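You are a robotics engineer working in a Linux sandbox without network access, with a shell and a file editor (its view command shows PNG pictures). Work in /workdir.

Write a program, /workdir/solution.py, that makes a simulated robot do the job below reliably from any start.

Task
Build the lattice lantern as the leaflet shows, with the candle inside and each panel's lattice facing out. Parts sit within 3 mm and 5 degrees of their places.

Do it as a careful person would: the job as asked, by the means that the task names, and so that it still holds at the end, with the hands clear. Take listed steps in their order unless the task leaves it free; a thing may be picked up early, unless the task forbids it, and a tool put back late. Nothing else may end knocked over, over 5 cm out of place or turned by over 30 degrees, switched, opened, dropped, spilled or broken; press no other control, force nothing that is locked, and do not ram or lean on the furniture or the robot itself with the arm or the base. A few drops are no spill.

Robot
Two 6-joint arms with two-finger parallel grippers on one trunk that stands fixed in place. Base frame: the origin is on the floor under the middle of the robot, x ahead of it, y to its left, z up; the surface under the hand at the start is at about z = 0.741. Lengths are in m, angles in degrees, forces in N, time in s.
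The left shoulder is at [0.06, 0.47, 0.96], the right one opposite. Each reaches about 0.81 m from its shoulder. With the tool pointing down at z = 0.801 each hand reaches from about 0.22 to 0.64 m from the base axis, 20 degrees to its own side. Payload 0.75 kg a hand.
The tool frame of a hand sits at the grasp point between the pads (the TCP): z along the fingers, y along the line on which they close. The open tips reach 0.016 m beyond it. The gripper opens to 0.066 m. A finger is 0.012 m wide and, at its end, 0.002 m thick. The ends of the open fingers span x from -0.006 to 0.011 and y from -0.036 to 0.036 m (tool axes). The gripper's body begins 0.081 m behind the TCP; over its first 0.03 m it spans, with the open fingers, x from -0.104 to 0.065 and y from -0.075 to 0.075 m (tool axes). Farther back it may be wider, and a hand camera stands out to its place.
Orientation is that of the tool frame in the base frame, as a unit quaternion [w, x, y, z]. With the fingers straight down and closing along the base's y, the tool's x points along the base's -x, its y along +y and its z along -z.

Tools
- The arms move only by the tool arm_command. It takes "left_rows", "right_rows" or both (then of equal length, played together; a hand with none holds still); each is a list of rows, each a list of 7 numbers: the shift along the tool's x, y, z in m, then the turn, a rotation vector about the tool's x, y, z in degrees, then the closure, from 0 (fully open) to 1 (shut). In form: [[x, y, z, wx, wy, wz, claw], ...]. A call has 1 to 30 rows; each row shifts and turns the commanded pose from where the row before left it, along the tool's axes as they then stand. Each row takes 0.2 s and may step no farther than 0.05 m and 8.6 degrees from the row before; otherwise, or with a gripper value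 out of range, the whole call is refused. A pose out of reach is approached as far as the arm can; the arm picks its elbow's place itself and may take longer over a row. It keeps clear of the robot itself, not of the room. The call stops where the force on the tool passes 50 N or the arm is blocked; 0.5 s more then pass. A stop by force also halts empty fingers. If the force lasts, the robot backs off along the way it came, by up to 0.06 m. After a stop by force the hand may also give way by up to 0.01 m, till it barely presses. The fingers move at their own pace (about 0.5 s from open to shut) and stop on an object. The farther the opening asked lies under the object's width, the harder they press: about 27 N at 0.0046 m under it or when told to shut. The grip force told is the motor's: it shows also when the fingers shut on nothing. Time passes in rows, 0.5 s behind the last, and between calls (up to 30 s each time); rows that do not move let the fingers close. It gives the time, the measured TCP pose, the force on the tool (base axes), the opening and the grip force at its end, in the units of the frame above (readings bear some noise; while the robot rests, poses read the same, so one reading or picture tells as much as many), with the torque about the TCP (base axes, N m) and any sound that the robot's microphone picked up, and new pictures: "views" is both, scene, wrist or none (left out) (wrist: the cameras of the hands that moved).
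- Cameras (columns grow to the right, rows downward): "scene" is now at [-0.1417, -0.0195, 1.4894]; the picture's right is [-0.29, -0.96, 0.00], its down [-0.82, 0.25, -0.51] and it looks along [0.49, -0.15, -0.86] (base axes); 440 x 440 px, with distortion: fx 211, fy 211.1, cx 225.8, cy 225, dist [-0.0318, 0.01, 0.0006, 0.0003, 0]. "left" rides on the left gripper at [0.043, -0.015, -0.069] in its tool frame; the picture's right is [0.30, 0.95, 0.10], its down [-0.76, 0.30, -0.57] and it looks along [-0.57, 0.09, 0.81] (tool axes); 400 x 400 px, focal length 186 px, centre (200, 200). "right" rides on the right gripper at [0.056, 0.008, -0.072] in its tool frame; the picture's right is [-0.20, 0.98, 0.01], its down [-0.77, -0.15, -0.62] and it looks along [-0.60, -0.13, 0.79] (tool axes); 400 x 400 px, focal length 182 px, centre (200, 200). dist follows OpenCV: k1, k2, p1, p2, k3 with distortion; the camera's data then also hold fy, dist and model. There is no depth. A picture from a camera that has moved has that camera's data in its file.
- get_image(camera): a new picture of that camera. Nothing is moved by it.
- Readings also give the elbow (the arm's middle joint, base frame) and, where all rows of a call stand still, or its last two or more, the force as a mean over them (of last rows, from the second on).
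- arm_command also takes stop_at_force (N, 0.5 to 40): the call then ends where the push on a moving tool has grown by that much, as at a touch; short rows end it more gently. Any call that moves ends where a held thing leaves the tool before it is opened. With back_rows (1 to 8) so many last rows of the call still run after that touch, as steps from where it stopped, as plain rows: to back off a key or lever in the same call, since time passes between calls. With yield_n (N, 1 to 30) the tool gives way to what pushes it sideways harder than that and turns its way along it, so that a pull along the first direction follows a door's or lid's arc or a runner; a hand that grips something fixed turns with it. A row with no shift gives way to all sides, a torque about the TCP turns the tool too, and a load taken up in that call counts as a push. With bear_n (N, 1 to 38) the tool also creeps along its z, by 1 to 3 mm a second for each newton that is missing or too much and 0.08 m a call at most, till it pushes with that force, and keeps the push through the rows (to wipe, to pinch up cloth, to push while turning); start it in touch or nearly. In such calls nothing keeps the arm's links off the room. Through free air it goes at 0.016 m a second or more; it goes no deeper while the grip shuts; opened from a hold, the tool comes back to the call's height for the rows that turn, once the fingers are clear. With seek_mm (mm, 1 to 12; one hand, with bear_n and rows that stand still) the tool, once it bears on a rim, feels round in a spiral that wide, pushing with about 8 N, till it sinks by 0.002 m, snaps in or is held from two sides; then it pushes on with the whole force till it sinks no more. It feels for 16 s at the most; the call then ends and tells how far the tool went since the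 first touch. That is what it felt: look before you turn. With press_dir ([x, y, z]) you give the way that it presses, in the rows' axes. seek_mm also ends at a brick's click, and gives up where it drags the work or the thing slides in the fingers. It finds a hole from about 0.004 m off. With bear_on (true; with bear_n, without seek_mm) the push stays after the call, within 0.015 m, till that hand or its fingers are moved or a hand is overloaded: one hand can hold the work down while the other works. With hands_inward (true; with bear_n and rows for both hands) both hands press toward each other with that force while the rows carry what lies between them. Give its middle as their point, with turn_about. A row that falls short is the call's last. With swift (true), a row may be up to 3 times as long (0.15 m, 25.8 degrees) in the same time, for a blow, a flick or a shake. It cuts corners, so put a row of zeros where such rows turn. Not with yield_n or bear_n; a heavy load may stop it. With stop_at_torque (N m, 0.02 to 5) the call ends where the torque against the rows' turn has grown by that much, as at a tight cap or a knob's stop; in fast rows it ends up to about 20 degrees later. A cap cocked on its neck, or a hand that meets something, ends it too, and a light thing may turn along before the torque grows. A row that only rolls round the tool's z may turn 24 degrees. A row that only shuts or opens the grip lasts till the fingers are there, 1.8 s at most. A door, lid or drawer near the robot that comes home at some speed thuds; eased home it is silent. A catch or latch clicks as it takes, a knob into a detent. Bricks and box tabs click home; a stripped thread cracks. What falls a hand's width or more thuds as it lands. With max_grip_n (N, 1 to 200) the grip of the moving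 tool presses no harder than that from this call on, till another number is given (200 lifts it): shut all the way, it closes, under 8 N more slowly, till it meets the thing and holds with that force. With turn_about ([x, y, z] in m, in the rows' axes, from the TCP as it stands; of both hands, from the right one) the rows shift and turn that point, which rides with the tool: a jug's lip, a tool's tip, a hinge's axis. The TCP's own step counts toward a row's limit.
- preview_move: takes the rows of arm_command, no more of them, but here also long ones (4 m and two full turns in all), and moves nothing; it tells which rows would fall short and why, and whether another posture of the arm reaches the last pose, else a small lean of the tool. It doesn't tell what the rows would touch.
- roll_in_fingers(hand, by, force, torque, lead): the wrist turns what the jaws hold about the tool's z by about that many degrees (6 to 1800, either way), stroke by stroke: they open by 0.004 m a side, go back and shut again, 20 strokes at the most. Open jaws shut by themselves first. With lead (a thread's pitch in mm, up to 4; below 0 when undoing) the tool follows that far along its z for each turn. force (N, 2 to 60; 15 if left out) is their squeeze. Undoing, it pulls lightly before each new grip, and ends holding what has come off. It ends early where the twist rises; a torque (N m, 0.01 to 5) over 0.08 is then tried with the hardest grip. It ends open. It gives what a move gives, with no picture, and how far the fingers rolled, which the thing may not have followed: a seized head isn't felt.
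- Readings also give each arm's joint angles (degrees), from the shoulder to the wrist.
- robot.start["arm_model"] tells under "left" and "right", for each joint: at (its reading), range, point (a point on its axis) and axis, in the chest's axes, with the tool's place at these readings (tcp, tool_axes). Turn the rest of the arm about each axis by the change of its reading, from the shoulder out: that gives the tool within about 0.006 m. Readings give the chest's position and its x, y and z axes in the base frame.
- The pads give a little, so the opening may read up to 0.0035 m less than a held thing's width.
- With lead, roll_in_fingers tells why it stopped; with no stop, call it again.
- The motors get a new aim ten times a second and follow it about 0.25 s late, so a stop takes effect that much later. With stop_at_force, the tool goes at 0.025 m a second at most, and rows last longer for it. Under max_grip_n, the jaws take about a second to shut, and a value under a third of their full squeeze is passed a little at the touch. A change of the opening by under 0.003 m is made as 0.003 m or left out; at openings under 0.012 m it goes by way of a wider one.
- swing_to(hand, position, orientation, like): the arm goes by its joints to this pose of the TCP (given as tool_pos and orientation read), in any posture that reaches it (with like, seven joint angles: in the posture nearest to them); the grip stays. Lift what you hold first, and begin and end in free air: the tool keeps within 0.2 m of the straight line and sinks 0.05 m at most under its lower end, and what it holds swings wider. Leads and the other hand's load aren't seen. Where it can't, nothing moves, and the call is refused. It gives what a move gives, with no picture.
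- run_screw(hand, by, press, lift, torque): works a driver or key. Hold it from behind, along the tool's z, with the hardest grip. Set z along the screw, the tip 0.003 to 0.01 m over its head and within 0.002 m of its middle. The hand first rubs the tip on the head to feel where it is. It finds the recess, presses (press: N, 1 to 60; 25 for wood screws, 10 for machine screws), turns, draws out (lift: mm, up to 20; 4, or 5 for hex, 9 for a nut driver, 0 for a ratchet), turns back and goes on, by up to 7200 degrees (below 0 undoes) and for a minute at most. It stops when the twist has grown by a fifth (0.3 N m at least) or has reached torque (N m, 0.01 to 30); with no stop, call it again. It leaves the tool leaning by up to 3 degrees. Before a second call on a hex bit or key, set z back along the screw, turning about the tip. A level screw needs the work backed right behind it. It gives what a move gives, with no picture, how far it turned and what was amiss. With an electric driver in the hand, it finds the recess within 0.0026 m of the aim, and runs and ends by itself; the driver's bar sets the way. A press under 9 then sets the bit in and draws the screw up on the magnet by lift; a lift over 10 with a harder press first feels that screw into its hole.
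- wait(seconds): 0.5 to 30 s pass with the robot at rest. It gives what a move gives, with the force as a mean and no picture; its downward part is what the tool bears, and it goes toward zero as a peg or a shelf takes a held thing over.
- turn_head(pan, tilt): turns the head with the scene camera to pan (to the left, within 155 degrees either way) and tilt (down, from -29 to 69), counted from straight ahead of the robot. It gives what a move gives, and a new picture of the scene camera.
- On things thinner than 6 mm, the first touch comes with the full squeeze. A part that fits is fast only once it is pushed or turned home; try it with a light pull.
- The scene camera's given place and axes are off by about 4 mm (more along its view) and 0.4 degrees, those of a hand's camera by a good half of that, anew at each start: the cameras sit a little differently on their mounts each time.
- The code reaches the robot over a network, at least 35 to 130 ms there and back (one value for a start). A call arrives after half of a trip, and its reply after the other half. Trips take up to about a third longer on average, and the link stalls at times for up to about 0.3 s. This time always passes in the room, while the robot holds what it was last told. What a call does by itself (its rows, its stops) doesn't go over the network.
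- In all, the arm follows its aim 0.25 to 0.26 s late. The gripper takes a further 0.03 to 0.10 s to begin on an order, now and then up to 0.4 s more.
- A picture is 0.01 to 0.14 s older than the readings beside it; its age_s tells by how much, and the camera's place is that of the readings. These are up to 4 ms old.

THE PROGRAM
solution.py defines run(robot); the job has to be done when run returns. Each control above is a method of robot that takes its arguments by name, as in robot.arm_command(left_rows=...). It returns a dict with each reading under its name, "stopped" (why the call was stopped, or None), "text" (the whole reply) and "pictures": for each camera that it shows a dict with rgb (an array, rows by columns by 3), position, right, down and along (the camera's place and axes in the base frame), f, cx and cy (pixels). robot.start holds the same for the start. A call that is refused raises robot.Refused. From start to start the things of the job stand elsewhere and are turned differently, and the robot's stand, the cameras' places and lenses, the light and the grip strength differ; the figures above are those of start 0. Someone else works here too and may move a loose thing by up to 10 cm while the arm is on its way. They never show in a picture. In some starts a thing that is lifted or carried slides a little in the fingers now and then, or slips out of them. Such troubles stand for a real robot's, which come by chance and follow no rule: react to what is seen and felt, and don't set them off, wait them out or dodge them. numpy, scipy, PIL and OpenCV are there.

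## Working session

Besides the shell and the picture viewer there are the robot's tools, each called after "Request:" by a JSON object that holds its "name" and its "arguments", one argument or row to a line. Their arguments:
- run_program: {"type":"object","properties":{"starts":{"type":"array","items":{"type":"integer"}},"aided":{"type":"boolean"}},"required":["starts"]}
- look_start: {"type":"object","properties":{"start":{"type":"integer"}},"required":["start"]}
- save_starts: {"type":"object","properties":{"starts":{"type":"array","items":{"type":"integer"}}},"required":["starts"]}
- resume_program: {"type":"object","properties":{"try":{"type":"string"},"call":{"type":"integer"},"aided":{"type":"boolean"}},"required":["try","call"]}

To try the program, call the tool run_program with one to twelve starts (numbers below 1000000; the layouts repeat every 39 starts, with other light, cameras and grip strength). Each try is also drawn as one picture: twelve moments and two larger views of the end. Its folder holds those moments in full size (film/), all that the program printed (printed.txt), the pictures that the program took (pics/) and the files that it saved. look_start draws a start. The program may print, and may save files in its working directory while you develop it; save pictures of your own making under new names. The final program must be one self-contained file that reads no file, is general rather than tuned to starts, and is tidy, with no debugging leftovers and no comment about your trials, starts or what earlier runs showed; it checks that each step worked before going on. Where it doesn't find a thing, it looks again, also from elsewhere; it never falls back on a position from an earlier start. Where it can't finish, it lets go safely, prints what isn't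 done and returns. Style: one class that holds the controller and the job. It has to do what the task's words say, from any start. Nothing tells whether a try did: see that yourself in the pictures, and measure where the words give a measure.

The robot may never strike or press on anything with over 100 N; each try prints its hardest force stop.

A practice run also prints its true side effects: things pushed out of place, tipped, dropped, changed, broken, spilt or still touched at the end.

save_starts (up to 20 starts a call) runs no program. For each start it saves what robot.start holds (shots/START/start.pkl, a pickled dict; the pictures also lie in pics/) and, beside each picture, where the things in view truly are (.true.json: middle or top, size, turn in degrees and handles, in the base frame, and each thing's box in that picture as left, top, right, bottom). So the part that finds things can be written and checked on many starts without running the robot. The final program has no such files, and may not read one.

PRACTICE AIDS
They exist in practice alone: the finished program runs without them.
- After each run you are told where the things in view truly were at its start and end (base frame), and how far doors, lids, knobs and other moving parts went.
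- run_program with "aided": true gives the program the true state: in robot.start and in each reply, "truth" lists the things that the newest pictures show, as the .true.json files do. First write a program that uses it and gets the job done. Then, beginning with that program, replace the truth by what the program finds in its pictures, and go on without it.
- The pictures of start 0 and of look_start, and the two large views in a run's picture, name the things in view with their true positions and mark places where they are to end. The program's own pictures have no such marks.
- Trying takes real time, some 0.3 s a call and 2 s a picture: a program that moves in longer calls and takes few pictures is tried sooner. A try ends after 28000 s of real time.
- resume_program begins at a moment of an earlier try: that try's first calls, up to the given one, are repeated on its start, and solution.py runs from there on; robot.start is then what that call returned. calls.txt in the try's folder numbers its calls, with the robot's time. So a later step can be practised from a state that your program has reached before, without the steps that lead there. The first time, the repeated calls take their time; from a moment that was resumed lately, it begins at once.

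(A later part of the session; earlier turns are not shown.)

```bash
cd /workdir; cat src/d_job.py
```

```text
    # ------------------------------------------------------------------------ finding the parts

    def rests(self, part):
        """The poses in which a part can lie on the table, at the origin."""
        corners = box_points(self.hulls(part)[0], 1), box_points(self.hulls(part)[-1], 1)
        turned = [(rest, apply(rest, np.vstack(corners))) for rest in RESTS.get(part.kind, QUARTERS[:1])]
        return [shift(*-points[:, :2].mean(0), -points[:, Z].min()) @ rest for rest, points in turned]

    def adopt(self, picture, part):
        """Takes a lost part's place from a picture, if it shows there."""
        rests = self.rests(part)[:None if part.fallen else 1]
        score, local, growth = max((self.detect(picture, part, rest) for rest in rests), key=lambda found: found[0])
        if score > 0.08:
            part.local, part.home, part.misses = local, local, 0
            self.doubt(part.states, np.sqrt(np.diag(self.on_table(part, 10, 4))), afresh=True)
            if self.covariance[1, 1] > 0.025 ** 2:
                self.correct(np.eye(len(self.covariance))[1] * growth)
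                self.covariance[1, 1] = 0.02 ** 2
        return score > 0.08

    @staticmethod
    def on_table(part, sliding, turning):
        """Covariance, in a part's own axes, of so many small moves on the table."""
        moves = np.kron(np.eye(2), part.local[:3, :3].T) * ON_TABLE * np.repeat([sliding, turning], 3)
        return moves @ moves.T

    def find(self, part, by_head):
        """Searches the table for a part: with the head, if that is still worth trying, then with the hands."""
        overview = self.look_from_head()
        part.local = part.parent = None
        for member in self.family(part):
            member.facing *= member.fitted
        if not (by_head and self.adopt(overview, part)):
            places = [(x, y) for y in (0.12, -0.12, 0.36, -0.4) for x in (0.55, 0.3)]
            for x, y in places if part.last_seen is None else [part.last_seen] + places:
                target = np.array([x, y, self.table])
                arm = self.free_arm(target)
                self.aim_camera(arm, target[None], 0.3, keep_out=self.low_air())
                if self.adopt(self.look(arm), part):
                    break
            else:
                part.decoys = []
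                raise RuntimeError(f"{part.name} is nowhere to be seen")
        self.map_room(overview)

    def low_air(self):
        """The layer over the table in which parts may stand, as an obstacle."""
        return [(shift(z=self.table), box(2000, 2000, 0, 165))]

    def free_arm(self, point):
        """The empty hand that is nearest to a point, with the other one out of its way."""
        arm = self.nearest_arm(point)
        if arm.part:
            arm = self.other(arm)
        self.park(self.other(arm))
        return arm

    def survey(self):
        """Finds the parts and calibrates both arms on them."""
        for arm in self.arms:
            home = arm.shoulder @ links(self.parked(arm))[-1]
            self.read(self.robot.swing_to(hand=arm.name, position=home[:3, 3].tolist(), orientation=[0, 0, 1, 0]))
        picture = self.look_from_head()
        for part in self.parts:
            if part.local is None:
                self.adopt(picture, part)
        self.map_room(picture)
        for stand in self.stands:
            if stand.local is None:
                self.find(stand, by_head=False)
        roots = [part for part in self.located() if not part.parent]
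        for arm in self.arms:
            near = sorted(roots, key=lambda part: length(self.middle(part) - arm.shoulder[:3, 3]))[:4]
            self.park(self.other(arm))
            postures = []
            for part in [self.base, *near, self.base, *near[1:]]:
                self.aim_camera(arm, self.outline(self.family(part), 25), 0.26, (), postures, self.low_air())
                self.look(arm)
                postures.append(arm.joints)
        self.surveyed = True

    def confirm(self, root, pictures):
        """Raises if the pictures show that a thing on the table, with all it carries, has been moved."""
        sights = [sight for sight in (self.sight(picture, self.family(root)) for picture in pictures) if len(sight[2]) > 25]
        if sights and self.align(sights, np.pad(self.on_table(root, 1, 1), (0, 1)))[1] < CONVINCING:
            root.misses = MISSES
            raise RuntimeError(f"{root.name} is not where it was")

    def measure(self, root):
        """Measures a thing on the table from two sides, and seeks it if it is gone; gives the pictures."""
        for _ in range(4):
            sought = root.local is None or root.misses >= MISSES
            if sought:
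                self.find(root, by_head=len(root.decoys) < 2)
            arm, pictures = self.free_arm(self.middle(root)), []
            for _ in range(2):
                self.aim_camera(arm, self.outline(self.family(root)[1:] or [root]), 0.17, pictures)
                pictures.append(self.look(arm, self.family(root)))
            turns = LIKENESSES[root.kind] if sought and root.kind in LIKENESSES else QUARTERS[:1]
            if self.refit(root, pictures, self.on_table(root, 5, 5), turns) > CONVINCING:
                self.track(pictures[-1], root)
                if not root.misses:
                    root.decoys = []
                    return pictures
            elif sought:
                root.decoys.append(self.middle(root)[:2])
            root.misses = MISSES
        raise RuntimeError(f"{root.name} cannot be made out")

    def inspect(self, parts):
        """Measures resting parts of one family, and looks from more sides till it is clear how they face."""
        root = parts[0].parent or parts[0]
        pictures = self.measure(root)
        arm = pictures[0].camera
        for _ in range(6):
            for part in parts:
                if not self.is_read(part):
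                    part.facing = np.zeros(2)
                    turns = QUARTERS if part.kind == "post" else QUARTERS[:1]
                    if not part.parent or self.refit(part, pictures, np.diag(PLAY[root.kind] ** 2), turns) > CONVINCING:
                        for picture in pictures:
                            self.read_faces(picture, part)
            unread = [part for part in parts if not self.is_read(part)]
            if not unread:
                return
            self.aim_camera(arm, self.outline(unread[:1]), 0.17, pictures)
            pictures.append(self.look(arm, unread))
        if len(unread) == len(parts):
            raise RuntimeError(f"it cannot be told which way {unread[0].name} faces")

    # ------------------------------------------------------------------------ gripping

    def holds(self, arm, part):
        return abs(arm.opening + MM - HANDLING[part.kind].width * MM * self.scale) < 3 * MM

    def grip(self, arm, part, grasp, skew=0.0):
        """Brings the open hand over a part and shuts it; gives the grasp that it has truly got."""
        def tool(back=0.0):
            return skewed(self.pose(part) @ grasp, skew, self.jaws(part.kind)) @ shift(z=-back)

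        self.set_opening(arm, max(self.jaws(part.kind), 0 if part.arm else 0.04))
        self.travel(arm, self.solve(arm, tool(STAND_OFF)))
        if part.arm:
            self.measure_held(part)
        else:
            root = part.parent or part
            self.doubt(root.states, np.sqrt(np.diag(self.on_table(root, 1, 1))))
            self.confirm(root, [self.look(arm)])
        self.set_opening(arm, self.jaws(part.kind))
        for back, tolerance in ((25, 2), (8, 2), (0, 0.8)):
            self.settle(arm, tool(back * MM), (tool() @ PINCH)[:3, 3], tolerance * MM)
        missed = between(tool() @ PINCH, self.tool(arm) @ PINCH)
        if length(missed[:3]) < 4 * MM:
            self.set_opening(arm, 0)
            if self.holds(arm, part):
                missed = between(self.pose(part) @ grasp @ PINCH, self.tool(arm) @ PINCH)
                return grasp @ PINCH @ twist(missed * [1, 0, 1, 0, 1, 0]) @ inverse(PINCH)
        self.let_go(arm, part.kind)
        raise RuntimeError(f"the {arm.name} hand has missed {part.name}")

    def attach(self, arm, part, grasp):
        part.arm, part.parent, part.local, part.fitted, arm.part = arm, None, inverse(grasp), False, part
        self.doubt(part.states, spread(1.5, 1.5), afresh=True)

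    def let_go(self, arm, kind):
        """Opens the fingers a little and draws the hand back along them."""
        arm.part = None
        self.set_opening(arm, self.jaws(kind))
        self.glide(arm, self.tool(arm) @ shift(z=-STAND_OFF))

    def check_hold(self, arm):
        """Raises, and marks the part as lost, if it has left the fingers."""
        part = arm.part
        if part and not self.holds(arm, part):
            arm.part = None
            self.lose(part)
            raise RuntimeError(f"{part.name} has slipped out of the fingers")

    def lose(self, part):
        part.fitted, part.fallen, part.last_seen = False, True, self.middle(part)[:2]
        part.arm = part.parent = part.local = None

    def pick(self, arm, part, grasp, skew):
        stand, lift = part.parent, self.lift(part)
        self.park(self.other(arm))
        self.attach(arm, part, self.grip(arm, part, grasp, skew))
        if stand:
            self.doubt(stand.states, 2 * ON_TABLE)
        self.glide(arm, shift(z=lift) @ self.tool(arm))
        self.check_hold(arm)

    def measure_held(self, part):
        """Measures, with both hands' cameras, how a part sits in the fingers; gives the pictures."""
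        self.check_hold(part.arm)
        pictures = [self.look(arm, [part]) for arm in (self.other(part.arm), part.arm)]
        for slip in (3, 10):
            moves = adjoint(inverse(part.local) @ PINCH) * spread((slip, 0.6, slip), (1, slip, 1))
            score, part.misses = self.refit(part, pictures, moves @ moves.T), 0
            self.track(pictures[0], part)
            if score > CONVINCING and not part.misses:
                break
        if score <= CONVINCING:
            raise RuntimeError(f"{part.name} cannot be made out in the fingers")
        self.track(pictures[1], part)
        return pictures

    def hand_over(self, part, taker, grasp, meeting):
        giver = part.arm
        self.park(taker)
        self.travel(giver, self.solve(giver, meeting @ inverse(part.local)))
        self.aim_camera(taker, self.outline([part]), 0.17)
        self.measure_held(part)
        self.attach(taker, part, self.grip(taker, part, grasp))
        self.let_go(giver, part.kind)
        self.check_hold(taker)

    def set_down(self, part):
        """Puts a held part on a free place of the table, as low as the grasp allows."""
        arm = part.arm
        self.park(self.other(arm))
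        x, y, yaws = combinations(np.arange(0.25, 0.56, 0.05), SIDE[arm.name] * np.arange(0, 0.45, 0.05),
                                  np.arange(8) * 45 * DEG)
        places = np.vstack([shift(x, y, self.table) @ turn(Z, yaws) @ rest for rest in self.rests(part)[:1] + [shift()]])
        joints = self.solve(arm, places @ inverse(part.local))
        gap = self.clearance(arm, joints, hand_balls(self.jaws(part.kind)), self.obstacles(arm))
        costs = strain(joints) - 500 * self.margin(part, places) - 10 * length(places[:, :2, 3] - HANDY_PLACE)
        place = places[np.argmin(costs + 5 * places[:, Z, Z] + 100 * (gap < 0))]
        self.travel(arm, self.solve(arm, shift(z=LIFT) @ place @ inverse(part.local)))
        for height in (0.01, -MM):
            self.glide(arm, shift(z=height) @ place @ inverse(part.local))
        part.arm, part.local = None, shift(z=-self.table) @ place
        self.doubt(part.states, np.sqrt(np.diag(self.on_table(part, 3, 3))), afresh=True)
        self.let_go(arm, part.kind)

    def slide(self, stand):
        """Slides the base or the rack to a better place, if there is one."""
        move = self.better_place(stand)
        if move and move[0].part:
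            self.set_down(move[0].part)
            move = self.better_place(stand)
        if not move:
            return False
        arm, grasp, place = move
        self.park(self.other(arm))
        grasp, start = self.grip(arm, stand, grasp), self.pose(stand)
        way = between(start, place)
        try:
            for share in np.linspace(0, 1, int(length(way / spread(25, 15))) + 2)[1:]:
                self.glide(arm, start @ twist(share * way) @ grasp, 0.006)
                if not self.holds(arm, stand):
                    raise RuntimeError(f"{stand.name} has slipped out of the fingers")
        finally:
            stand.local = stand.local @ twist(between(start, self.tool(arm) @ inverse(grasp)) * (ON_TABLE > 0))
            self.doubt(stand.states, 4 * ON_TABLE)
            self.let_go(arm, stand.kind)
        self.measure(stand)
        return True

    # ------------------------------------------------------------------------ fitting

    def above(self, part, heights):
        """Poses of a part at these heights over its seat."""
        return self.pose(self.base) @ part.seat @ shift(z=heights)

    def offset(self, part):
        return between(self.above(part, 0), self.pose(part))

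    def lower(self, part, heights, pace=0.012, catch_up=0.75):
        self.glide(part.arm, self.above(part, heights) @ inverse(part.local), pace, catch_up)

    def watch(self, part):
        """Measures a held part against the lantern."""
        self.doubt(self.base.states, ON_TABLE)
        pictures = self.measure_held(part)
        self.confirm(self.base, pictures)
        return pictures

    def pass_ledge(self, part, ledge, drift):
        """Tries once to lower a part past a height at which it can catch; if it lands on the rim, it is raised again.

        The aim allows for a sideways drift. Gives how far off the part has landed, or None if it is in.
        """
        aims = self.above(part, ledge + np.array([4, 1, -5.5]) * MM) @ shift(*-drift)
        self.settle(part.arm, aims[0] @ inverse(part.local), aims[0, :3, 3], 0.8 * MM)
        self.glide(part.arm, aims[1:] @ inverse(part.local), 2 * MM)
        landing = self.offset(part)
        if landing[Z] < ledge - ENTERED:
            self.watch(part)
            if self.offset(part)[Z] < ledge - ENTERED:
                return None
        self.lower(part, ledge + 7 * MM, catch_up=0)
        self.watch(part)
        return landing[:2]

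    def sink(self, part):
        """Lowers a part into its seat, ledge by ledge and stage by stage, as far as the fingers have room."""
        arm, depths = part.arm, np.linspace(0, 1.5 * SLIDE * (part.kind == "panel"), 7)
        room = self.clearance(arm, self.solve(arm, self.above(part, depths) @ inverse(part.local)),
                              hand_balls(self.jaws(part.kind), FINE), self.obstacles(arm))
        depth, drift, misses, snags = depths[room.clip(None, 5 * MM).argmax()], np.zeros(2), 0, 0
        ledges = np.array(HANDLING[part.kind].ledges) * MM * self.scale
        while (height := self.offset(part)[Z]) > depth + (1.5 + 0.5 * snags) * MM:
            if misses >= 12 or snags >= 4:
                raise RuntimeError(f"{part.name} does not go into its seat")
            if height > ledges[-1] - ENTERED:
                landing = self.pass_ledge(part, ledges[height > ledges - ENTERED][0], drift)
                if landing is not None:
                    misses += 1
                    drift = drift + landing.clip(-2 * MM, 2 * MM) / (misses + 2)
                continue
            aim = max(height - 0.02, depth - 1.5 * MM)
            self.lower(part, aim, 4 * MM, catch_up=0.75 * (height < ledges[-1] - 0.015))
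            stuck = self.offset(part)[Z] > aim + 6 * MM
            snags += stuck or aim < depth
            if stuck:
                self.lower(part, self.offset(part)[Z] + 3 * MM, catch_up=0)
                self.watch(part)

    def insert(self, part):
        """Brings a held part over its seat, lowers it in under the other hand's camera and lets it go."""
        arm, helper, mouth = part.arm, self.other(part.arm), self.mouth(part.kind)
        self.park(helper)
        self.travel(arm, self.solve(arm, self.above(part, mouth + HOVER) @ inverse(part.local)))
        swept = self.solve(arm, self.above(part, np.linspace(0, mouth, 3)) @ inverse(part.local))
        rim = box_points(self.hulls(part)[0] * [1, 1, 0], 0.02)
        self.aim_camera(helper, thinned(np.vstack(apply(self.above(part, mouth + np.array([MM, 0.014])), rim)), 40),
                        0.11 + 0.4 * np.ptp(rim[:, X]), postures=part.watched_from,
                        keep_out=[item for joints in swept for item in self.arm_boxes(arm, joints)])
        part.watched_from.append(helper.joints)
        self.watch(part)
        try:
            self.lower(part, mouth + 7 * MM)
            self.watch(part)
            self.sink(part)
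        except RuntimeError:
            if arm.part:
                self.lower(part, mouth + HOVER, catch_up=0)
            raise
        part.arm, part.parent, part.local = None, self.base, part.seat.copy()
        self.doubt(part.states, PLAY["base"], afresh=True)
        self.let_go(arm, part.kind)
        self.doubt(self.base.states, 2 * ON_TABLE)
        self.check_seat(part, [self.look(camera, [part]) for camera in (helper, arm)])

    def check_seat(self, part, pictures):
        """Measures whether a part sits in its seat, and looks from more sides before it says no."""
        for _ in range(3):
            seen = self.refit(part, pictures, np.diag(PLAY["base"] ** 2)) > CONVINCING
            error = between(part.seat, part.local) * [1, 1, 1, 1, 1, part.kind != "candle"]
            part.fitted = bool(seen and length(error[:3]) < 3 * MM and length(error[3:]) < 4 * DEG)
            if part.fitted:
                part.local = part.seat @ twist(error.clip(-SEATED, SEATED))
                self.doubt(part.states, SEATED, afresh=True)
                return
            arm = self.free_arm(self.middle(part))
            self.aim_camera(arm, self.outline([part]), 0.17, pictures)
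            pictures = pictures[-2:] + [self.look(arm, [part])]
        if not seen:
            self.lose(part)
        raise RuntimeError(f"{part.name} does not sit in its seat")

    # ------------------------------------------------------------------------ the job

    def undone(self):
        """The parts that are still to be fitted, in the leaflet's order."""
        return [part for kind in ORDER for part in self.all_of(kind) if not part.fitted]

    def fit_next(self):
        """Fits one more part, or makes room for it."""
        for arm in self.arms:
            self.check_hold(arm)
        for stand in self.stands:
            if (stand.local is None or stand.misses >= MISSES) and (stand is self.base or self.family(stand)[1:]):
                self.measure(stand)
        if not self.family(self.base)[1:] and self.slides < 4 and self.slide(self.base):
            self.slides += 1
            return
        parts = [arm.part for arm in self.arms if arm.part]
        if not parts:
            parts = [part for part in self.undone() if part.kind == self.undone()[0].kind]
            parts = [part for part in parts if part.parent is None or part.parent is self.base][:1] or parts
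            self.inspect(parts)
            if parts[0].parent and parts[0].parent.kind == "rack":
                self.slide(parts[0].parent)
        route = self.next_route([part for part in parts if self.is_read(part)])
        if not route:
            raise RuntimeError(f"{parts[0].name} cannot be brought to a seat")
        part, part.seat = route.part, route.seat
        for arm, grasp, meeting in route.legs:
            if meeting is not None:
                self.hand_over(part, arm, grasp, meeting)
            elif not part.arm:
                self.pick(arm, part, grasp, route.skew)
        self.insert(part)

    def attempt(self, step, *arguments):
        """Runs a step and tells whether it worked."""
        try:
            step(*arguments)
        except (RuntimeError, self.robot.Refused) as trouble:
            print(f"Trouble: {trouble}")
            return False
        return True

    def build(self):
        troubles = 0
        while self.undone() and troubles < PATIENCE:
            troubles += not self.attempt(self.fit_next if self.surveyed else self.survey)
        for arm in self.arms:
            if self.attempt(self.check_hold, arm) and arm.part:
                self.attempt(self.set_down, arm.part)
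        for arm in self.arms:
            self.attempt(self.park, arm)
        if self.undone():
            print("Not fitted:", ", ".join(part.name for part in self.undone()))


def run(robot):
    LanternBuilder(robot).build()
```

```bash
cd /workdir/dev; cat wrap.py; cat ed.py; cat sol_dev.py; cat vw.py; cat rl.py; cat sm.sh; cat fake.py
```

```text
import os; os.environ['OMP_NUM_THREADS']=os.environ['OPENBLAS_NUM_THREADS']='1'
import pickle,time,traceback,shutil,glob
from lantern import *
from guard import watchdog
cv2.setNumThreads(1)
np.set_printoptions(precision=1,suppress=True,linewidth=200)
U=1/spread(1,1)
class Proxy:
    def __init__(s,r): s.r=r; s.start=r.start; s.Refused=r.Refused; s.n=0; s.f=open('calls.pkl','wb'); s.log=open('log.txt','w',buffering=1); s.last=r.start
    def __getattr__(s,k):
        def f(**kw):
            r=getattr(s.r,k)(**kw); s.n+=1; s.last=r
            pickle.dump((s.n,k,kw,{**r,'pictures':{c:{a:b for a,b in p.items() if a!='rgb'} for c,p in r['pictures'].items()}}),s.f); s.f.flush()
            if r.get('stopped') or any(w in r['text'] for w in('out of reach','short','sound','thud','click','itself')):
                s.say('   !!',k,r.get('stopped'),[l[:200] for l in r['text'].split('\n') if not l.startswith(('left_','right_','chest','head','clock'))])
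            return r
        return f
    def say(s,*a): print(s.n,*a,file=s.log)
def state(b): return {k:v for k,v in b.__dict__.items() if k not in('robot','cur')}
class Dev(LanternBuilder):
    cur=None
    def say(s,*a): s.robot.say(*a)
    def dump(s,name,full=False): pickle.dump({k:v for k,v in state(s).items() if full or k not in('room','shared')},open(f'st/{name}.pkl','wb'))
    def observe(s,arm,shot,leave=()):
        s.dump('%03d'%s.robot.n); p=super().observe(arm,shot,leave); m=[f'{q.name}:{q.misses}' for q in s.parts if q.misses and q.name in s.__dict__.setdefault('miss',[])]; s.miss=[]
        if m: s.say('   missed',arm.name,*m)
        return p
    def track(s,pic,p):
        m=p.misses; r=super().track(pic,p)
        if p.misses>m: s.__dict__.setdefault('miss',[]).append(p.name)
        return r
    def fit_next(s):
        s.dump('step%03d'%s.robot.n,True); s.say('=== step',s.undone()[0].kind,'cpu=%.0f'%time.process_time(),'s=%.4f z=%.4f'%(s.scale,s.table)); return super().fit_next()
    def detect(s,pic,p,*a):
        r=super().detect(pic,p,*a); s.say('  detect',p.name,pic.camera.name,'%.2f'%r[0],None if r[1] is None else r[1][:2,3]*1000); return r
    def refit(s,p,pics,*d):
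        a=p.local; r=super().refit(p,pics,*d); s.say('  refit',p.name,'%.2f'%r,between(a,p.local)*U); return r
    def align(s,*a):
        r=super().align(*a); s.lastscore=r[1]; return r
    def confirm(s,root,pics):
        s.lastscore=9
        try: return super().confirm(root,pics)
        finally: P=s.pose(root); s.say('   confirm',root.name,'%.2f'%s.lastscore,P[:2,3]*1000,'%.1f'%np.degrees(np.arctan2(P[1,0],P[0,0])),*(['now',between(s.above(s.cur,0),s.pose(s.cur))*U] if s.cur else []))
    def grip(s,arm,p,g,skew=0.):
        s.say(' pass' if p.arm else ' pick',p.name,arm.name,'tilt %.0f'%np.degrees(np.arccos(-g[2,2])),(g@PINCH)[:3,3]*1000,'skew %.0f'%(skew/DEG))
        r=super().grip(arm,p,g,skew); s.say('  closed w=%.1f'%(arm.opening*1000),between(s.pose(p)@g,s.tool(arm))*U); return r
    def better_place(s,p):
        r=super().better_place(p)
        if r: s.say(' slide',p.name,r[0].name,s.pose(p)[:2,3]*1000,r[2][:2,3]*1000,'%.0f'%(between(s.pose(p),r[2])[5]/DEG))
        return r
    def insert(s,p):
        s.say(' insert',p.name,p.arm.name,p.seat[:3,3]*1000); s.cur=p
        try: return super().insert(p)
        finally: s.cur=None
    def check_seat(s,p,pics):
        s.say(' check',p.name); super().check_seat(p,pics); s.say(' placed',p.name)
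    def pass_ledge(s,p,ledge,drift):
        r=super().pass_ledge(p,ledge,drift); s.pecks+=1; s.say('      peck',round(ledge/s.scale*1000),'drift',drift*1000,'IN' if r is None else r*1000); return r
    def sink(s,p):
        s.pecks=0
        try: return super().sink(p)
        finally: s.say('  PECKS',p.kind,s.pecks)
    def lower(s,p,h,*a,**k):
        super().lower(p,h,*a,**k); s.say('      low ','%.1f'%(h*1000),s.offset(p)*U)
def run(robot,B=Dev,limit=3000,resume=None):
    watchdog(limit); os.makedirs('st',exist_ok=True); shutil.copy('/workdir/dev/lantern.py','lantern_used.txt'); px=Proxy(robot)
    if robot.start['clock']>1:
        b=B.__new__(B); b.__dict__.update(pickle.load(open(resume,'rb'))); b.robot=px; px.n=int(resume.split('step')[-1][:-4])
    else: b=B(px)
    import lantern; lantern.print=lambda *a:(px.say('PRINT',*a),print(px.n,*a,flush=True))
    try: b.build()
    except Exception: px.say(traceback.format_exc()); print(traceback.format_exc()[-600:])
    b.dump('end',True); px.say('END fitted',sum(p.fitted for p in b.parts),'cpu %.0f'%time.process_time()); print('fitted',sum(p.fitted for p in b.parts))
import glob
def sub(old,new):
    hits=[f for f in sorted(glob.glob('/workdir/src/[a-z]_*.py')) if old in open(f).read()]
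    assert len(hits)==1 and open(hits[0]).read().count(old)==1,(hits,old[:80])
    s=open(hits[0]).read(); open(hits[0],'w').write(s.replace(old,new)); build()
def redef(new):
    """Replace the def(s) of the same name and indentation."""
    import re
    new=new.strip('\n')+'\n'; ind=re.match(' *',new).group(); name=re.search(r'def (\w+)\(',new).group(1)
    pat=re.compile(r'^%sdef %s\(.*\n(?:(?:%s .*)?\n)*'%(ind,name,ind),re.M)
    for f in sorted(glob.glob('/workdir/src/[a-z]_*.py')):
        s=open(f).read(); m=pat.search(s)
        if m:
            tail=len(m.group())-len(m.group().rstrip('\n'))
            open(f,'w').write(s[:m.start()]+new+'\n'*(tail-1)+s[m.end():]); return build()
    raise KeyError(name)
def undef(name,ind='    '):
    redef(ind+'def %s(): XX'%name); sub(ind+'def %s(): XX\n\n'%name+('' if ind else '\n'),'')
def build(): open('/workdir/dev/lantern.py','w').write(''.join(open(f).read() for f in sorted(glob.glob('/workdir/src/[a-z]_*.py'))))
import sys; sys.path.insert(0,'/workdir/dev')
import wrap
def run(robot): wrap.run(robot,limit=6000)
from rl import *
import sys
view(sys.argv[1],[int(a) for a in sys.argv[3:] if a!='raw'],float(sys.argv[2]),raw='raw' in sys.argv)
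from wrap import *
from util import save,grid
from PIL import Image
def calls(run):
    f=open(f'/workdir/runs/{run}/calls.pkl','rb'); L=[]
    while True:
        try: L.append(pickle.load(f))
        except Exception: return L
def st(run,n,B=LanternBuilder):
    b=B.__new__(B); b.__dict__.update(pickle.load(open(f'/workdir/runs/{run}/st/{n if isinstance(n,str) else "%03d"%n}.pkl','rb'))); return b
def plot(series,xr,yr,w=500,h=330,title=''):
    im=np.full((h,w,3),255,np.uint8); f=lambda x,y:(int((x-xr[0])/(xr[1]-xr[0])*w),int(h-(y-yr[0])/(yr[1]-yr[0])*h))
    for r,ax in((xr,0),(yr,1)):
        s=10**np.floor(np.log10((r[1]-r[0])/3)); s*=2 if (r[1]-r[0])/s>12 else 1
        for v in np.arange(np.ceil(r[0]/s),r[1]/s)*s:
            a,b=(f(v,yr[0]),f(v,yr[1])) if ax==0 else (f(xr[0],v),f(xr[1],v)); cv2.line(im,a,b,(150,)*3 if abs(v)<1e-9 else (225,)*3); cv2.putText(im,'%g'%round(v,4),(a[0]+1,a[1]-2),0,.35,(0,0,0))
    for (x,y),c in zip(series,[(220,0,0),(0,0,220),(0,150,0),(200,130,0)]):
        for p in zip(x,y): cv2.circle(im,f(*np.clip(p,-1e4,1e4)),1,c,-1)
    cv2.putText(im,title,(40,14),0,.5,(0,0,0)); return im
def shots(run):
    L=[(n,kw['camera'],r['pictures'][kw['camera']]) for n,k,kw,r in calls(run) if k=='get_image']
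    F=sorted((f for f in glob.glob(f'/workdir/runs/{run}/pics/*.png')),key=lambda f:int(os.path.basename(f).split('_')[0]))[-len(L):]
    return {n:(c,p,f) for (n,c,p),f in zip(L,F)}
def shot(S,n): c,p,f=S[n]; assert c in f; return {**p,'rgb':np.array(Image.open(f).convert('RGB'))}
def overlay(b,pic,k=1,parts=None):
    im=cv2.resize(pic.rgb.clip(0,255).astype(np.uint8),None,fx=k,fy=k,interpolation=cv2.INTER_CUBIC)
    for p in b.located() if parts is None else parts:
        _,v,e=b.sight(pic,[p])
        for u in trace(pic,v,e)[0][::2]:
            x,y=((u+.5)*k-.5).round().astype(int); im[y,x]=(255,0,255) if p.misses else (0,255,255)
    return im
def view(run,ns,k=1,cols=3,raw=False):
    S=shots(run); ims=[]
    for n in ns:
        n=min(S,key=lambda m:abs(m-n)); c=S[n][0]; s=shot(S,n)
        if c=='scene': im=cv2.resize(s['rgb'][40:280,90:400],(int(400*k),int(400*k)),interpolation=cv2.INTER_CUBIC)
        else: b=st(run,n); im=overlay(b,b.picture(b.arms[c=='right'],s),k,[] if raw else None)
        cv2.putText(im,f'{n} {c}',(4,14),0,.5,(255,255,0)); ims.append(im)
    save('a',grid(ims,min(cols,len(ims))))
cd /workdir/runs; for d in $1_*; do echo ${d#*_} $(grep PECKS $d/log.txt | awk '{printf "%s%s ",substr($3,1,2),$4}') $(grep -c ' pass ' $d/log.txt)p $(grep ' slide' $d/log.txt | awk '{printf "%s ",$3}') $(tail -1 $d/log.txt); done
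# kinematic stand-in, only to catch coding errors
from u9 import *
import wrap
class Fake:
    Refused=ValueError
    def __init__(s,st,b): s.start=st; s.b=b; s.q={a.name:b.parked(a) for a in b.arms}; s.c={h:q+SAG for h,q in s.q.items()}; s.w={h:.066 for h in SIDE}; s.kind='post'; s.n=0
    def reply(s):
        r={'stopped':None,'text':'','pictures':{},'clock':0}; s.n+=1
        for h,q in s.q.items():
            T=shift(.06,.47*SIDE[h],.96)@links(q)[-1]; m=-SIDE[h]
            r.update({h+'_tool_pos':T[:3,3],h+'_orientation':np.roll(Rotation.from_matrix(T[:3,:3]).as_quat(),1),h+'_width':s.w[h],h+'_joint angles':np.insert(q*[m,1,1,m,1,m]/DEG,2,0)})
        return r
    def arm_command(s,**k):
        (h,rows),=k.items(); h=h[:-5]
        for r in np.array(rows):
            assert length(r[:3])<.05 and length(r[3:6])<8.6,r
            s.c[h]=solve_links(links(s.c[h])[-1]@twist(np.r_[r[:3],r[3:6]*DEG])); s.q[h]=s.q[h].clip(s.c[h]-SAG-FRICTION,s.c[h]-SAG+FRICTION)
        s.w[h]=.066*(1-r[6]) or HANDLING[s.kind].width*MM*s.b.scale-MM
        return s.reply()
class Blind(wrap.Dev):
    def dump(s,*a): pass
    def look(s,arm,leave=()): return Record(eye=s.eye(arm),camera=arm)
    def track(s,*a): return True
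    def refit(s,*a): return 1
    def read_faces(s,*a): pass
    def confirm(s,*a): pass
    def grip(s,arm,p,*g): s.robot.r.kind=p.kind; return super().grip(arm,p,*g)
if __name__=='__main__':
    os.makedirs('/tmp/f',exist_ok=True); os.chdir('/tmp/f'); b=world(int(sys.argv[1]),Blind); b.robot=wrap.Proxy(Fake(b.robot.start,b)); b.build(); print(b.robot.n,time.process_time())
```

```bash
cd /workdir/dev; nproc; free -g | head -2; timeout 280 python fake.py 7 && cp lantern.py ../solution.py && tail -3 ../solution.py
```

```text
2
               total        used        free      shared  buff/cache   available
Mem:               3           0           3           0           0           3
297 28.83542727

def run(robot):
    LanternBuilder(robot).build()
```

Request:
{"name": "run_program", "arguments": {
  "starts": [22,23]
}}

```text
start 22: the program ran to its end; ended at 1178 s after 502 calls; force stops 0; side effects: none; picture: runs/017_start22/film.png
truly, at the start (base frame, m): lantern base middle [0.561, 0.171, 0.759], turned -110.0 degrees; grooved post middle [0.517, 0.413, 0.829], turned 96.0 degrees; grooved post middle [0.584, 0.404, 0.829], turned 6.0 degrees; grooved post middle [0.508, 0.346, 0.829], turned -179.0 degrees; grooved post middle [0.575, 0.337, 0.829], turned 164.0 degrees; lattice panel middle [0.432, -0.101, 0.811], turned 87.0 degrees; lattice panel middle [0.486, -0.104, 0.811], turned 87.0 degrees; lattice panel middle [0.54, -0.107, 0.811], turned 87.0 degrees; lattice panel middle [0.594, -0.109, 0.811], turned 87.0 degrees; battery candle middle [0.304, 0.113, 0.767], turned -156.0 degrees; top rail middle [0.571, 0.496, 0.755], turned -10.0 degrees; top rail middle [0.412, 0.131, 0.755], turned -88.0 degrees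; dark handle bar middle [0.503, -0.245, 0.759], turned 136.0 degrees; post holder middle [0.546, 0.375, 0.762], turned -98.0 degrees; panel holder middle [0.513, -0.105, 0.762], turned -93.0 degrees; candleholder middle [0.272, -0.4, 0.77], turned -89.0 degrees
truly, at the end (base frame, m): lantern base middle [0.525, 0.19, 0.759], turned -96.0 degrees; grooved post middle [0.48, 0.245, 0.823], turned -96.0 degrees; grooved post middle [0.57, 0.135, 0.823], turned 83.0 degrees; grooved post middle [0.47, 0.145, 0.823], turned -6.0 degrees; grooved post middle [0.58, 0.235, 0.823], turned 174.0 degrees; lattice panel middle [0.43, -0.102, 0.811], turned 88.0 degrees; lattice panel middle [0.52, 0.139, 0.822], turned -6.0 degrees; lattice panel middle [0.475, 0.195, 0.822], turned -96.0 degrees; lattice panel middle [0.533, -0.133, 0.778], turned 91.0 degrees; battery candle middle [0.525, 0.189, 0.783], turned -159.0 degrees; top rail middle [0.571, 0.496, 0.755], turned -10.0 degrees; top rail middle [0.412, 0.131, 0.755], turned -88.0 degrees; dark handle bar middle [0.503, -0.245, 0.759], turned 136.0 degrees; candleholder middle [0.429, -0.368, 0.777], turned -79.0 degrees; candleholder middle [0.272, -0.4, 0.77], turned -89.0 degrees; display tray left wall middle [0.346, -0.506, 0.75], turned to -0.0 degrees (shut 90.0, open 0.0)
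truly, parts that move: display tray left wall turns from 90 (shut) to 0 (open) degrees: -0 at the start, -0 to -0 on the way, -0 at the end; display tray left ear turns from 90 (shut) to 0 (open) degrees: -0 at the start, -0 to -0 on the way, -0 at the end
Trouble: the right arm was stopped: stopped in row 4 (right hand): the held thing left the tool; the commanded pose is now the measured one
Trouble: panel 1 has slipped out of the fingers
Trouble: panel 1 cannot be brought to a seat
Trouble: panel 1 cannot be brought to a seat
Trouble: panel 1 cannot be brought to a seat
Trouble: panel 1 cannot be brought to a seat
Trouble: panel 1 cannot be brought to a seat
Trouble: panel 1 cannot be brought to a seat
Trouble: panel 1 cannot be brought to a seat
Trouble: panel 1 cannot be brought to a seat
Trouble: panel 1 cannot be brought to a seat
Trouble: panel 1 cannot be brought to a seat
Not fitted: panel 1, panel 4, rail 1, rail 2, handle 1

start 23: the program ran to its end; ended at 1439 s after 707 calls; force stops 0; side effects: none; picture: runs/017_start23/film.png
truly, at the start (base frame, m): lantern base middle [0.339, -0.064, 0.756], turned 84.0 degrees; grooved post middle [0.551, 0.223, 0.829], turned 102.0 degrees; grooved post middle [0.622, 0.228, 0.829], turned 170.0 degrees; grooved post middle [0.556, 0.153, 0.829], turned 7.0 degrees; grooved post middle [0.627, 0.157, 0.829], turned 93.0 degrees; lattice panel middle [0.303, -0.249, 0.81], turned 97.0 degrees; lattice panel middle [0.359, -0.242, 0.81], turned 97.0 degrees; lattice panel middle [0.416, -0.235, 0.81], turned 97.0 degrees; lattice panel middle [0.472, -0.228, 0.81], turned 97.0 degrees; battery candle middle [0.594, 0.045, 0.764], turned 68.0 degrees; top rail middle [0.335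, 0.085, 0.752], turned -43.0 degrees; top rail middle [0.598, -0.362, 0.752], turned 41.0 degrees; dark handle bar middle [0.565, -0.068, 0.756], turned -54.0 degrees; panel holder middle [0.387, -0.239, 0.759], turned -83.0 degrees
truly, at the end (base frame, m): lantern base middle [0.339, -0.064, 0.756], turned 84.0 degrees; grooved post middle [0.396, -0.016, 0.823], turned 174.0 degrees; grooved post middle [0.386, -0.121, 0.823], turned 84.0 degrees; grooved post middle [0.291, -0.006, 0.823], turned -96.0 degrees; grooved post middle [0.281, -0.111, 0.823], turned -6.0 degrees; lattice panel middle [0.344, -0.011, 0.822], turned 174.0 degrees; lattice panel middle [0.391, -0.069, 0.822], turned 84.0 degrees; lattice panel middle [0.286, -0.059, 0.822], turned -96.0 degrees; lattice panel middle [0.333, -0.116, 0.822], turned -6.0 degrees; top rail middle [0.344, -0.011, 0.885], turned -6.0 degrees; top rail middle [0.333, -0.116, 0.885], turned 174.0 degrees; dark handle bar middle [0.338, -0.064, 0.893], turned 84.0 degrees; candleholder middle [0.327, -0.59, 0.766], turned -79.0 degrees; panel holder middle [0.388, -0.239, 0.759], turned -83.0 degrees; candleholder middle [0.475, -0.624, 0.77], turned -127.0 degrees
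truly, parts that move: display tray left wall turns from 90 (shut) to 0 (open) degrees: -0 at the start, -0 to -0 on the way, -0 at the end
```

View /workdir/runs/017_start22/film.png

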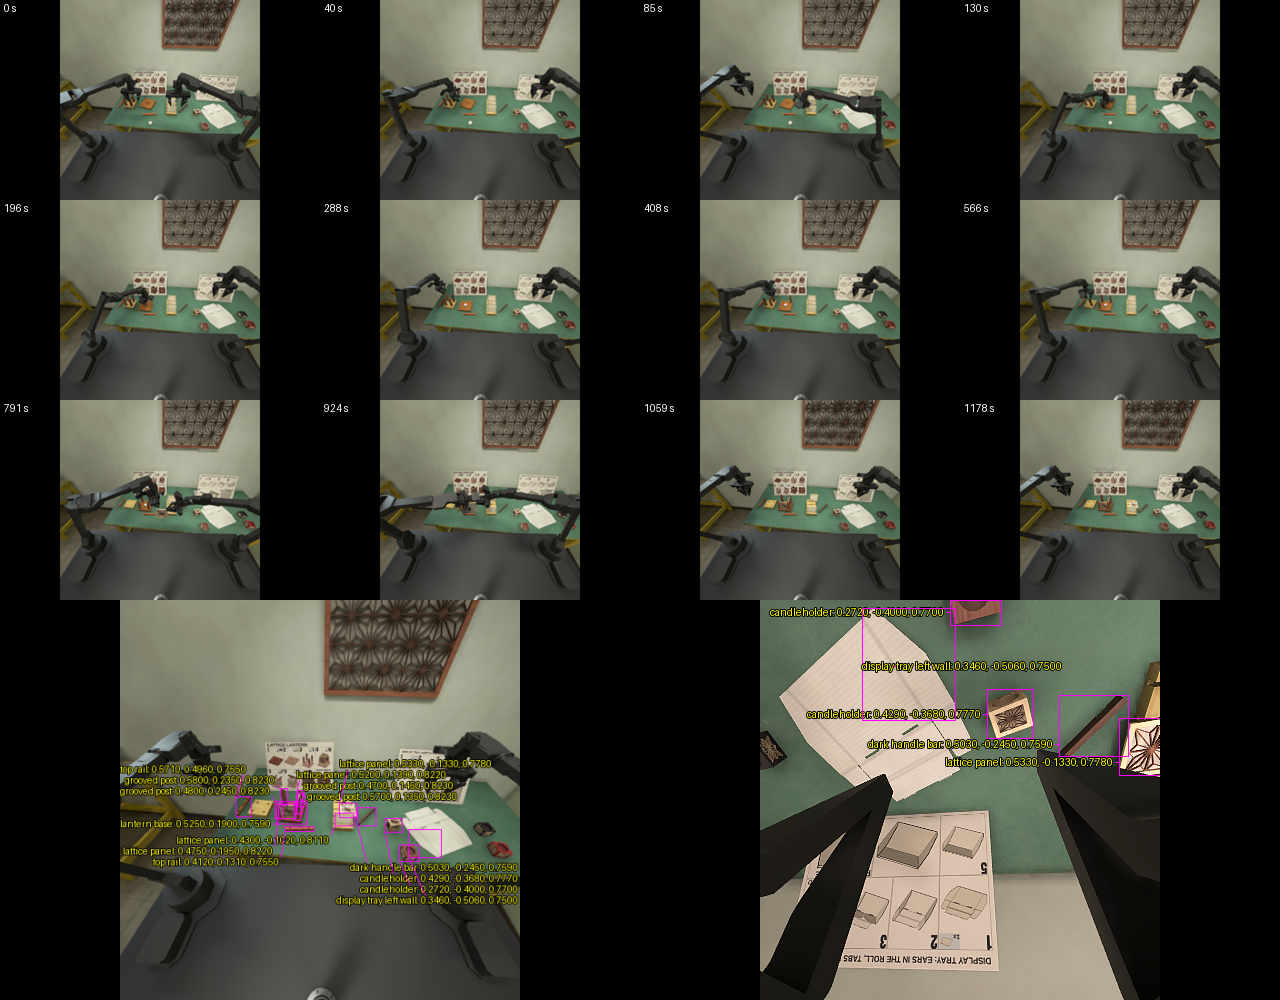

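```bash
cd /workdir/runs/017_start22; ls; grep -n -i "left the tool\|thud" calls.txt | cut -c1-300 | head; sed -n '440,470p' calls.txt | cut -c1-200; ls pics | tail -50 | tr '\n' ' '
```

```text
calls.txt
film
film.png
pics
printed.txt
solution.py
440 1035.6 s arm_command
441 1035.7 s get_image
442 1037.6 s arm_command
443 1039.4 s arm_command
444 1041.0 s arm_command
445 1042.7 s arm_command
446 1044.5 s arm_command
447 1046.1 s arm_command
448 1047.9 s arm_command
449 1050.0 s arm_command
450 1051.8 s arm_command
451 1054.1 s arm_command
452 1059.1 s arm_command
453 1059.2 s get_image
454 1064.6 s arm_command
455 1067.0 s arm_command
456 1067.2 s get_image
457 1072.3 s arm_command
458 1072.4 s get_image
459 1075.2 s arm_command
460 1079.9 s arm_command
461 1080.0 s get_image
462 1086.2 s arm_command
463 1086.3 s get_image
464 1090.6 s arm_command
465 1090.7 s get_image
466 1095.2 s arm_command
467 1095.3 s get_image
468 1099.6 s arm_command
469 1099.7 s get_image
470 1104.2 s arm_command
493_right.json 493_right.png 505_scene.json 505_scene.png 508_right.json 508_right.png 510_right.json 510_right.png 513_scene.json 513_scene.png 515_right.json 515_right.png 517_right.json 517_right.png 519_right.json 519_right.png 521_right.json 521_right.png 523_right.json 523_right.png 525_right.json 525_right.png 527_right.json 527_right.png 529_right.json 529_right.png 531_right.json 531_right.png 533_right.json 533_right.png 535_right.json 535_right.png 537_right.json 537_right.png 540_right.json 540_right.png 542_right.json 542_right.png 544_right.json 544_right.png 546_right.json 546_right.png 548_right.json 548_right.png 550_right.json 550_right.png 552_right.json 552_right.png 554_right.json 554_right.png 
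```

```bash
cd /workdir/dev; head -40 ../runs/016_start19/log.txt | cut -c1-200; python vw.py 016_start19 1 28 30 32 34 36 38
```

```text
3   detect base 1 scene 0.28 [449.6 138.7]
3   detect rack 1 scene 0.20 [407.5 -71.2]
3   detect holder 1 scene 0.14 [435.1 353.1]
3   detect candle 1 scene 0.30 [320.5 265.8]
3   detect rail 1 scene 0.38 [ 392.4 -234.6]
3   detect rail 2 scene 0.16 [266.9 411.9]
3   detect handle 1 scene 0.25 [267.  257.7]
30    missed right panel 3:1 panel 4:1
32    missed right rack 1:1 holder 1:1 panel 2:1 panel 3:2 panel 4:2 handle 1:1
34    missed right base 1:1 handle 1:2
36    missed right base 1:2 rack 1:2
39    missed right base 1:3 rack 1:3 panel 2:2 panel 3:3 panel 4:3 rail 1:1
41    missed right base 1:4 holder 1:1 panel 3:4 panel 4:4 rail 1:2 rail 2:1 handle 1:1
44    missed right base 1:5 holder 1:2 candle 1:1 rail 2:2 handle 1:2
44 === step candle cpu=7 s=0.9814 z=0.7341
48   detect base 1 scene 0.29 [455.3 140.4]
52   refit base 1 0.55 [  6.3   3.5   0.    0.    0.  178.9]
55   detect holder 1 scene 0.14 [439.7 355.3]
57    missed left handle 1:3
59   refit holder 1 0.43 [  4.   -5.    0.   -0.   -0.  -91.5]
64   refit candle 1 0.70 [-0.1  0.1  0.   0.   0.   0.3]
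64  pick candle 1 left tilt 0 [ 0.   0.  11.8] skew 0
68    confirm candle 1 0.72 [320.9 275.7] 66.0
73   closed w=35.0 [ 0.4  0.3  0.7  0.2  0.2 -0.1]
74  insert candle 1 left [ 0.   0.  16.7]
78    missed right base 1:1 panel 3:1 panel 4:1 handle 1:1
79   refit candle 1 0.44 [ 0.2  0.7  0.1 -0.  -0.5 -1.3]
79    confirm base 1 0.30 [449.2 144.4] -61.5 now [-3.2 -2.4 15.1 -0.1  0.2 -1.2]
80       low  11.9 [-1.5 -1.6 11.  -0.   0.2 -0.4]
81    missed right base 1:1 panel 3:1 panel 4:1
82   refit candle 1 0.46 [-0.3  0.7  0.8  1.1 -0.2  0.4]
82    confirm base 1 0.32 [449.2 144.4] -61.5 now [-1.5 -1.5 11.   0.3  0.  -0.1]
85    missed right base 1:1 panel 3:1 panel 4:1
86   refit candle 1 0.63 [-0.3  0.3  0.7 -0.9  0.7 -1.1]
86    confirm base 1 0.30 [449.2 144.3] -61.4 now [-0.6  0.3 -0.4 -0.9  0.9 -1.1]
86       peck 5 drift [0. 0.] IN
86   PECKS candle 1
89    missed right base 1:1 panel 3:1 panel 4:2
90  check candle 1
90   refit candle 1 0.51 [-0.4  1.1  1.3  0.8 -1.  -0.5]
```

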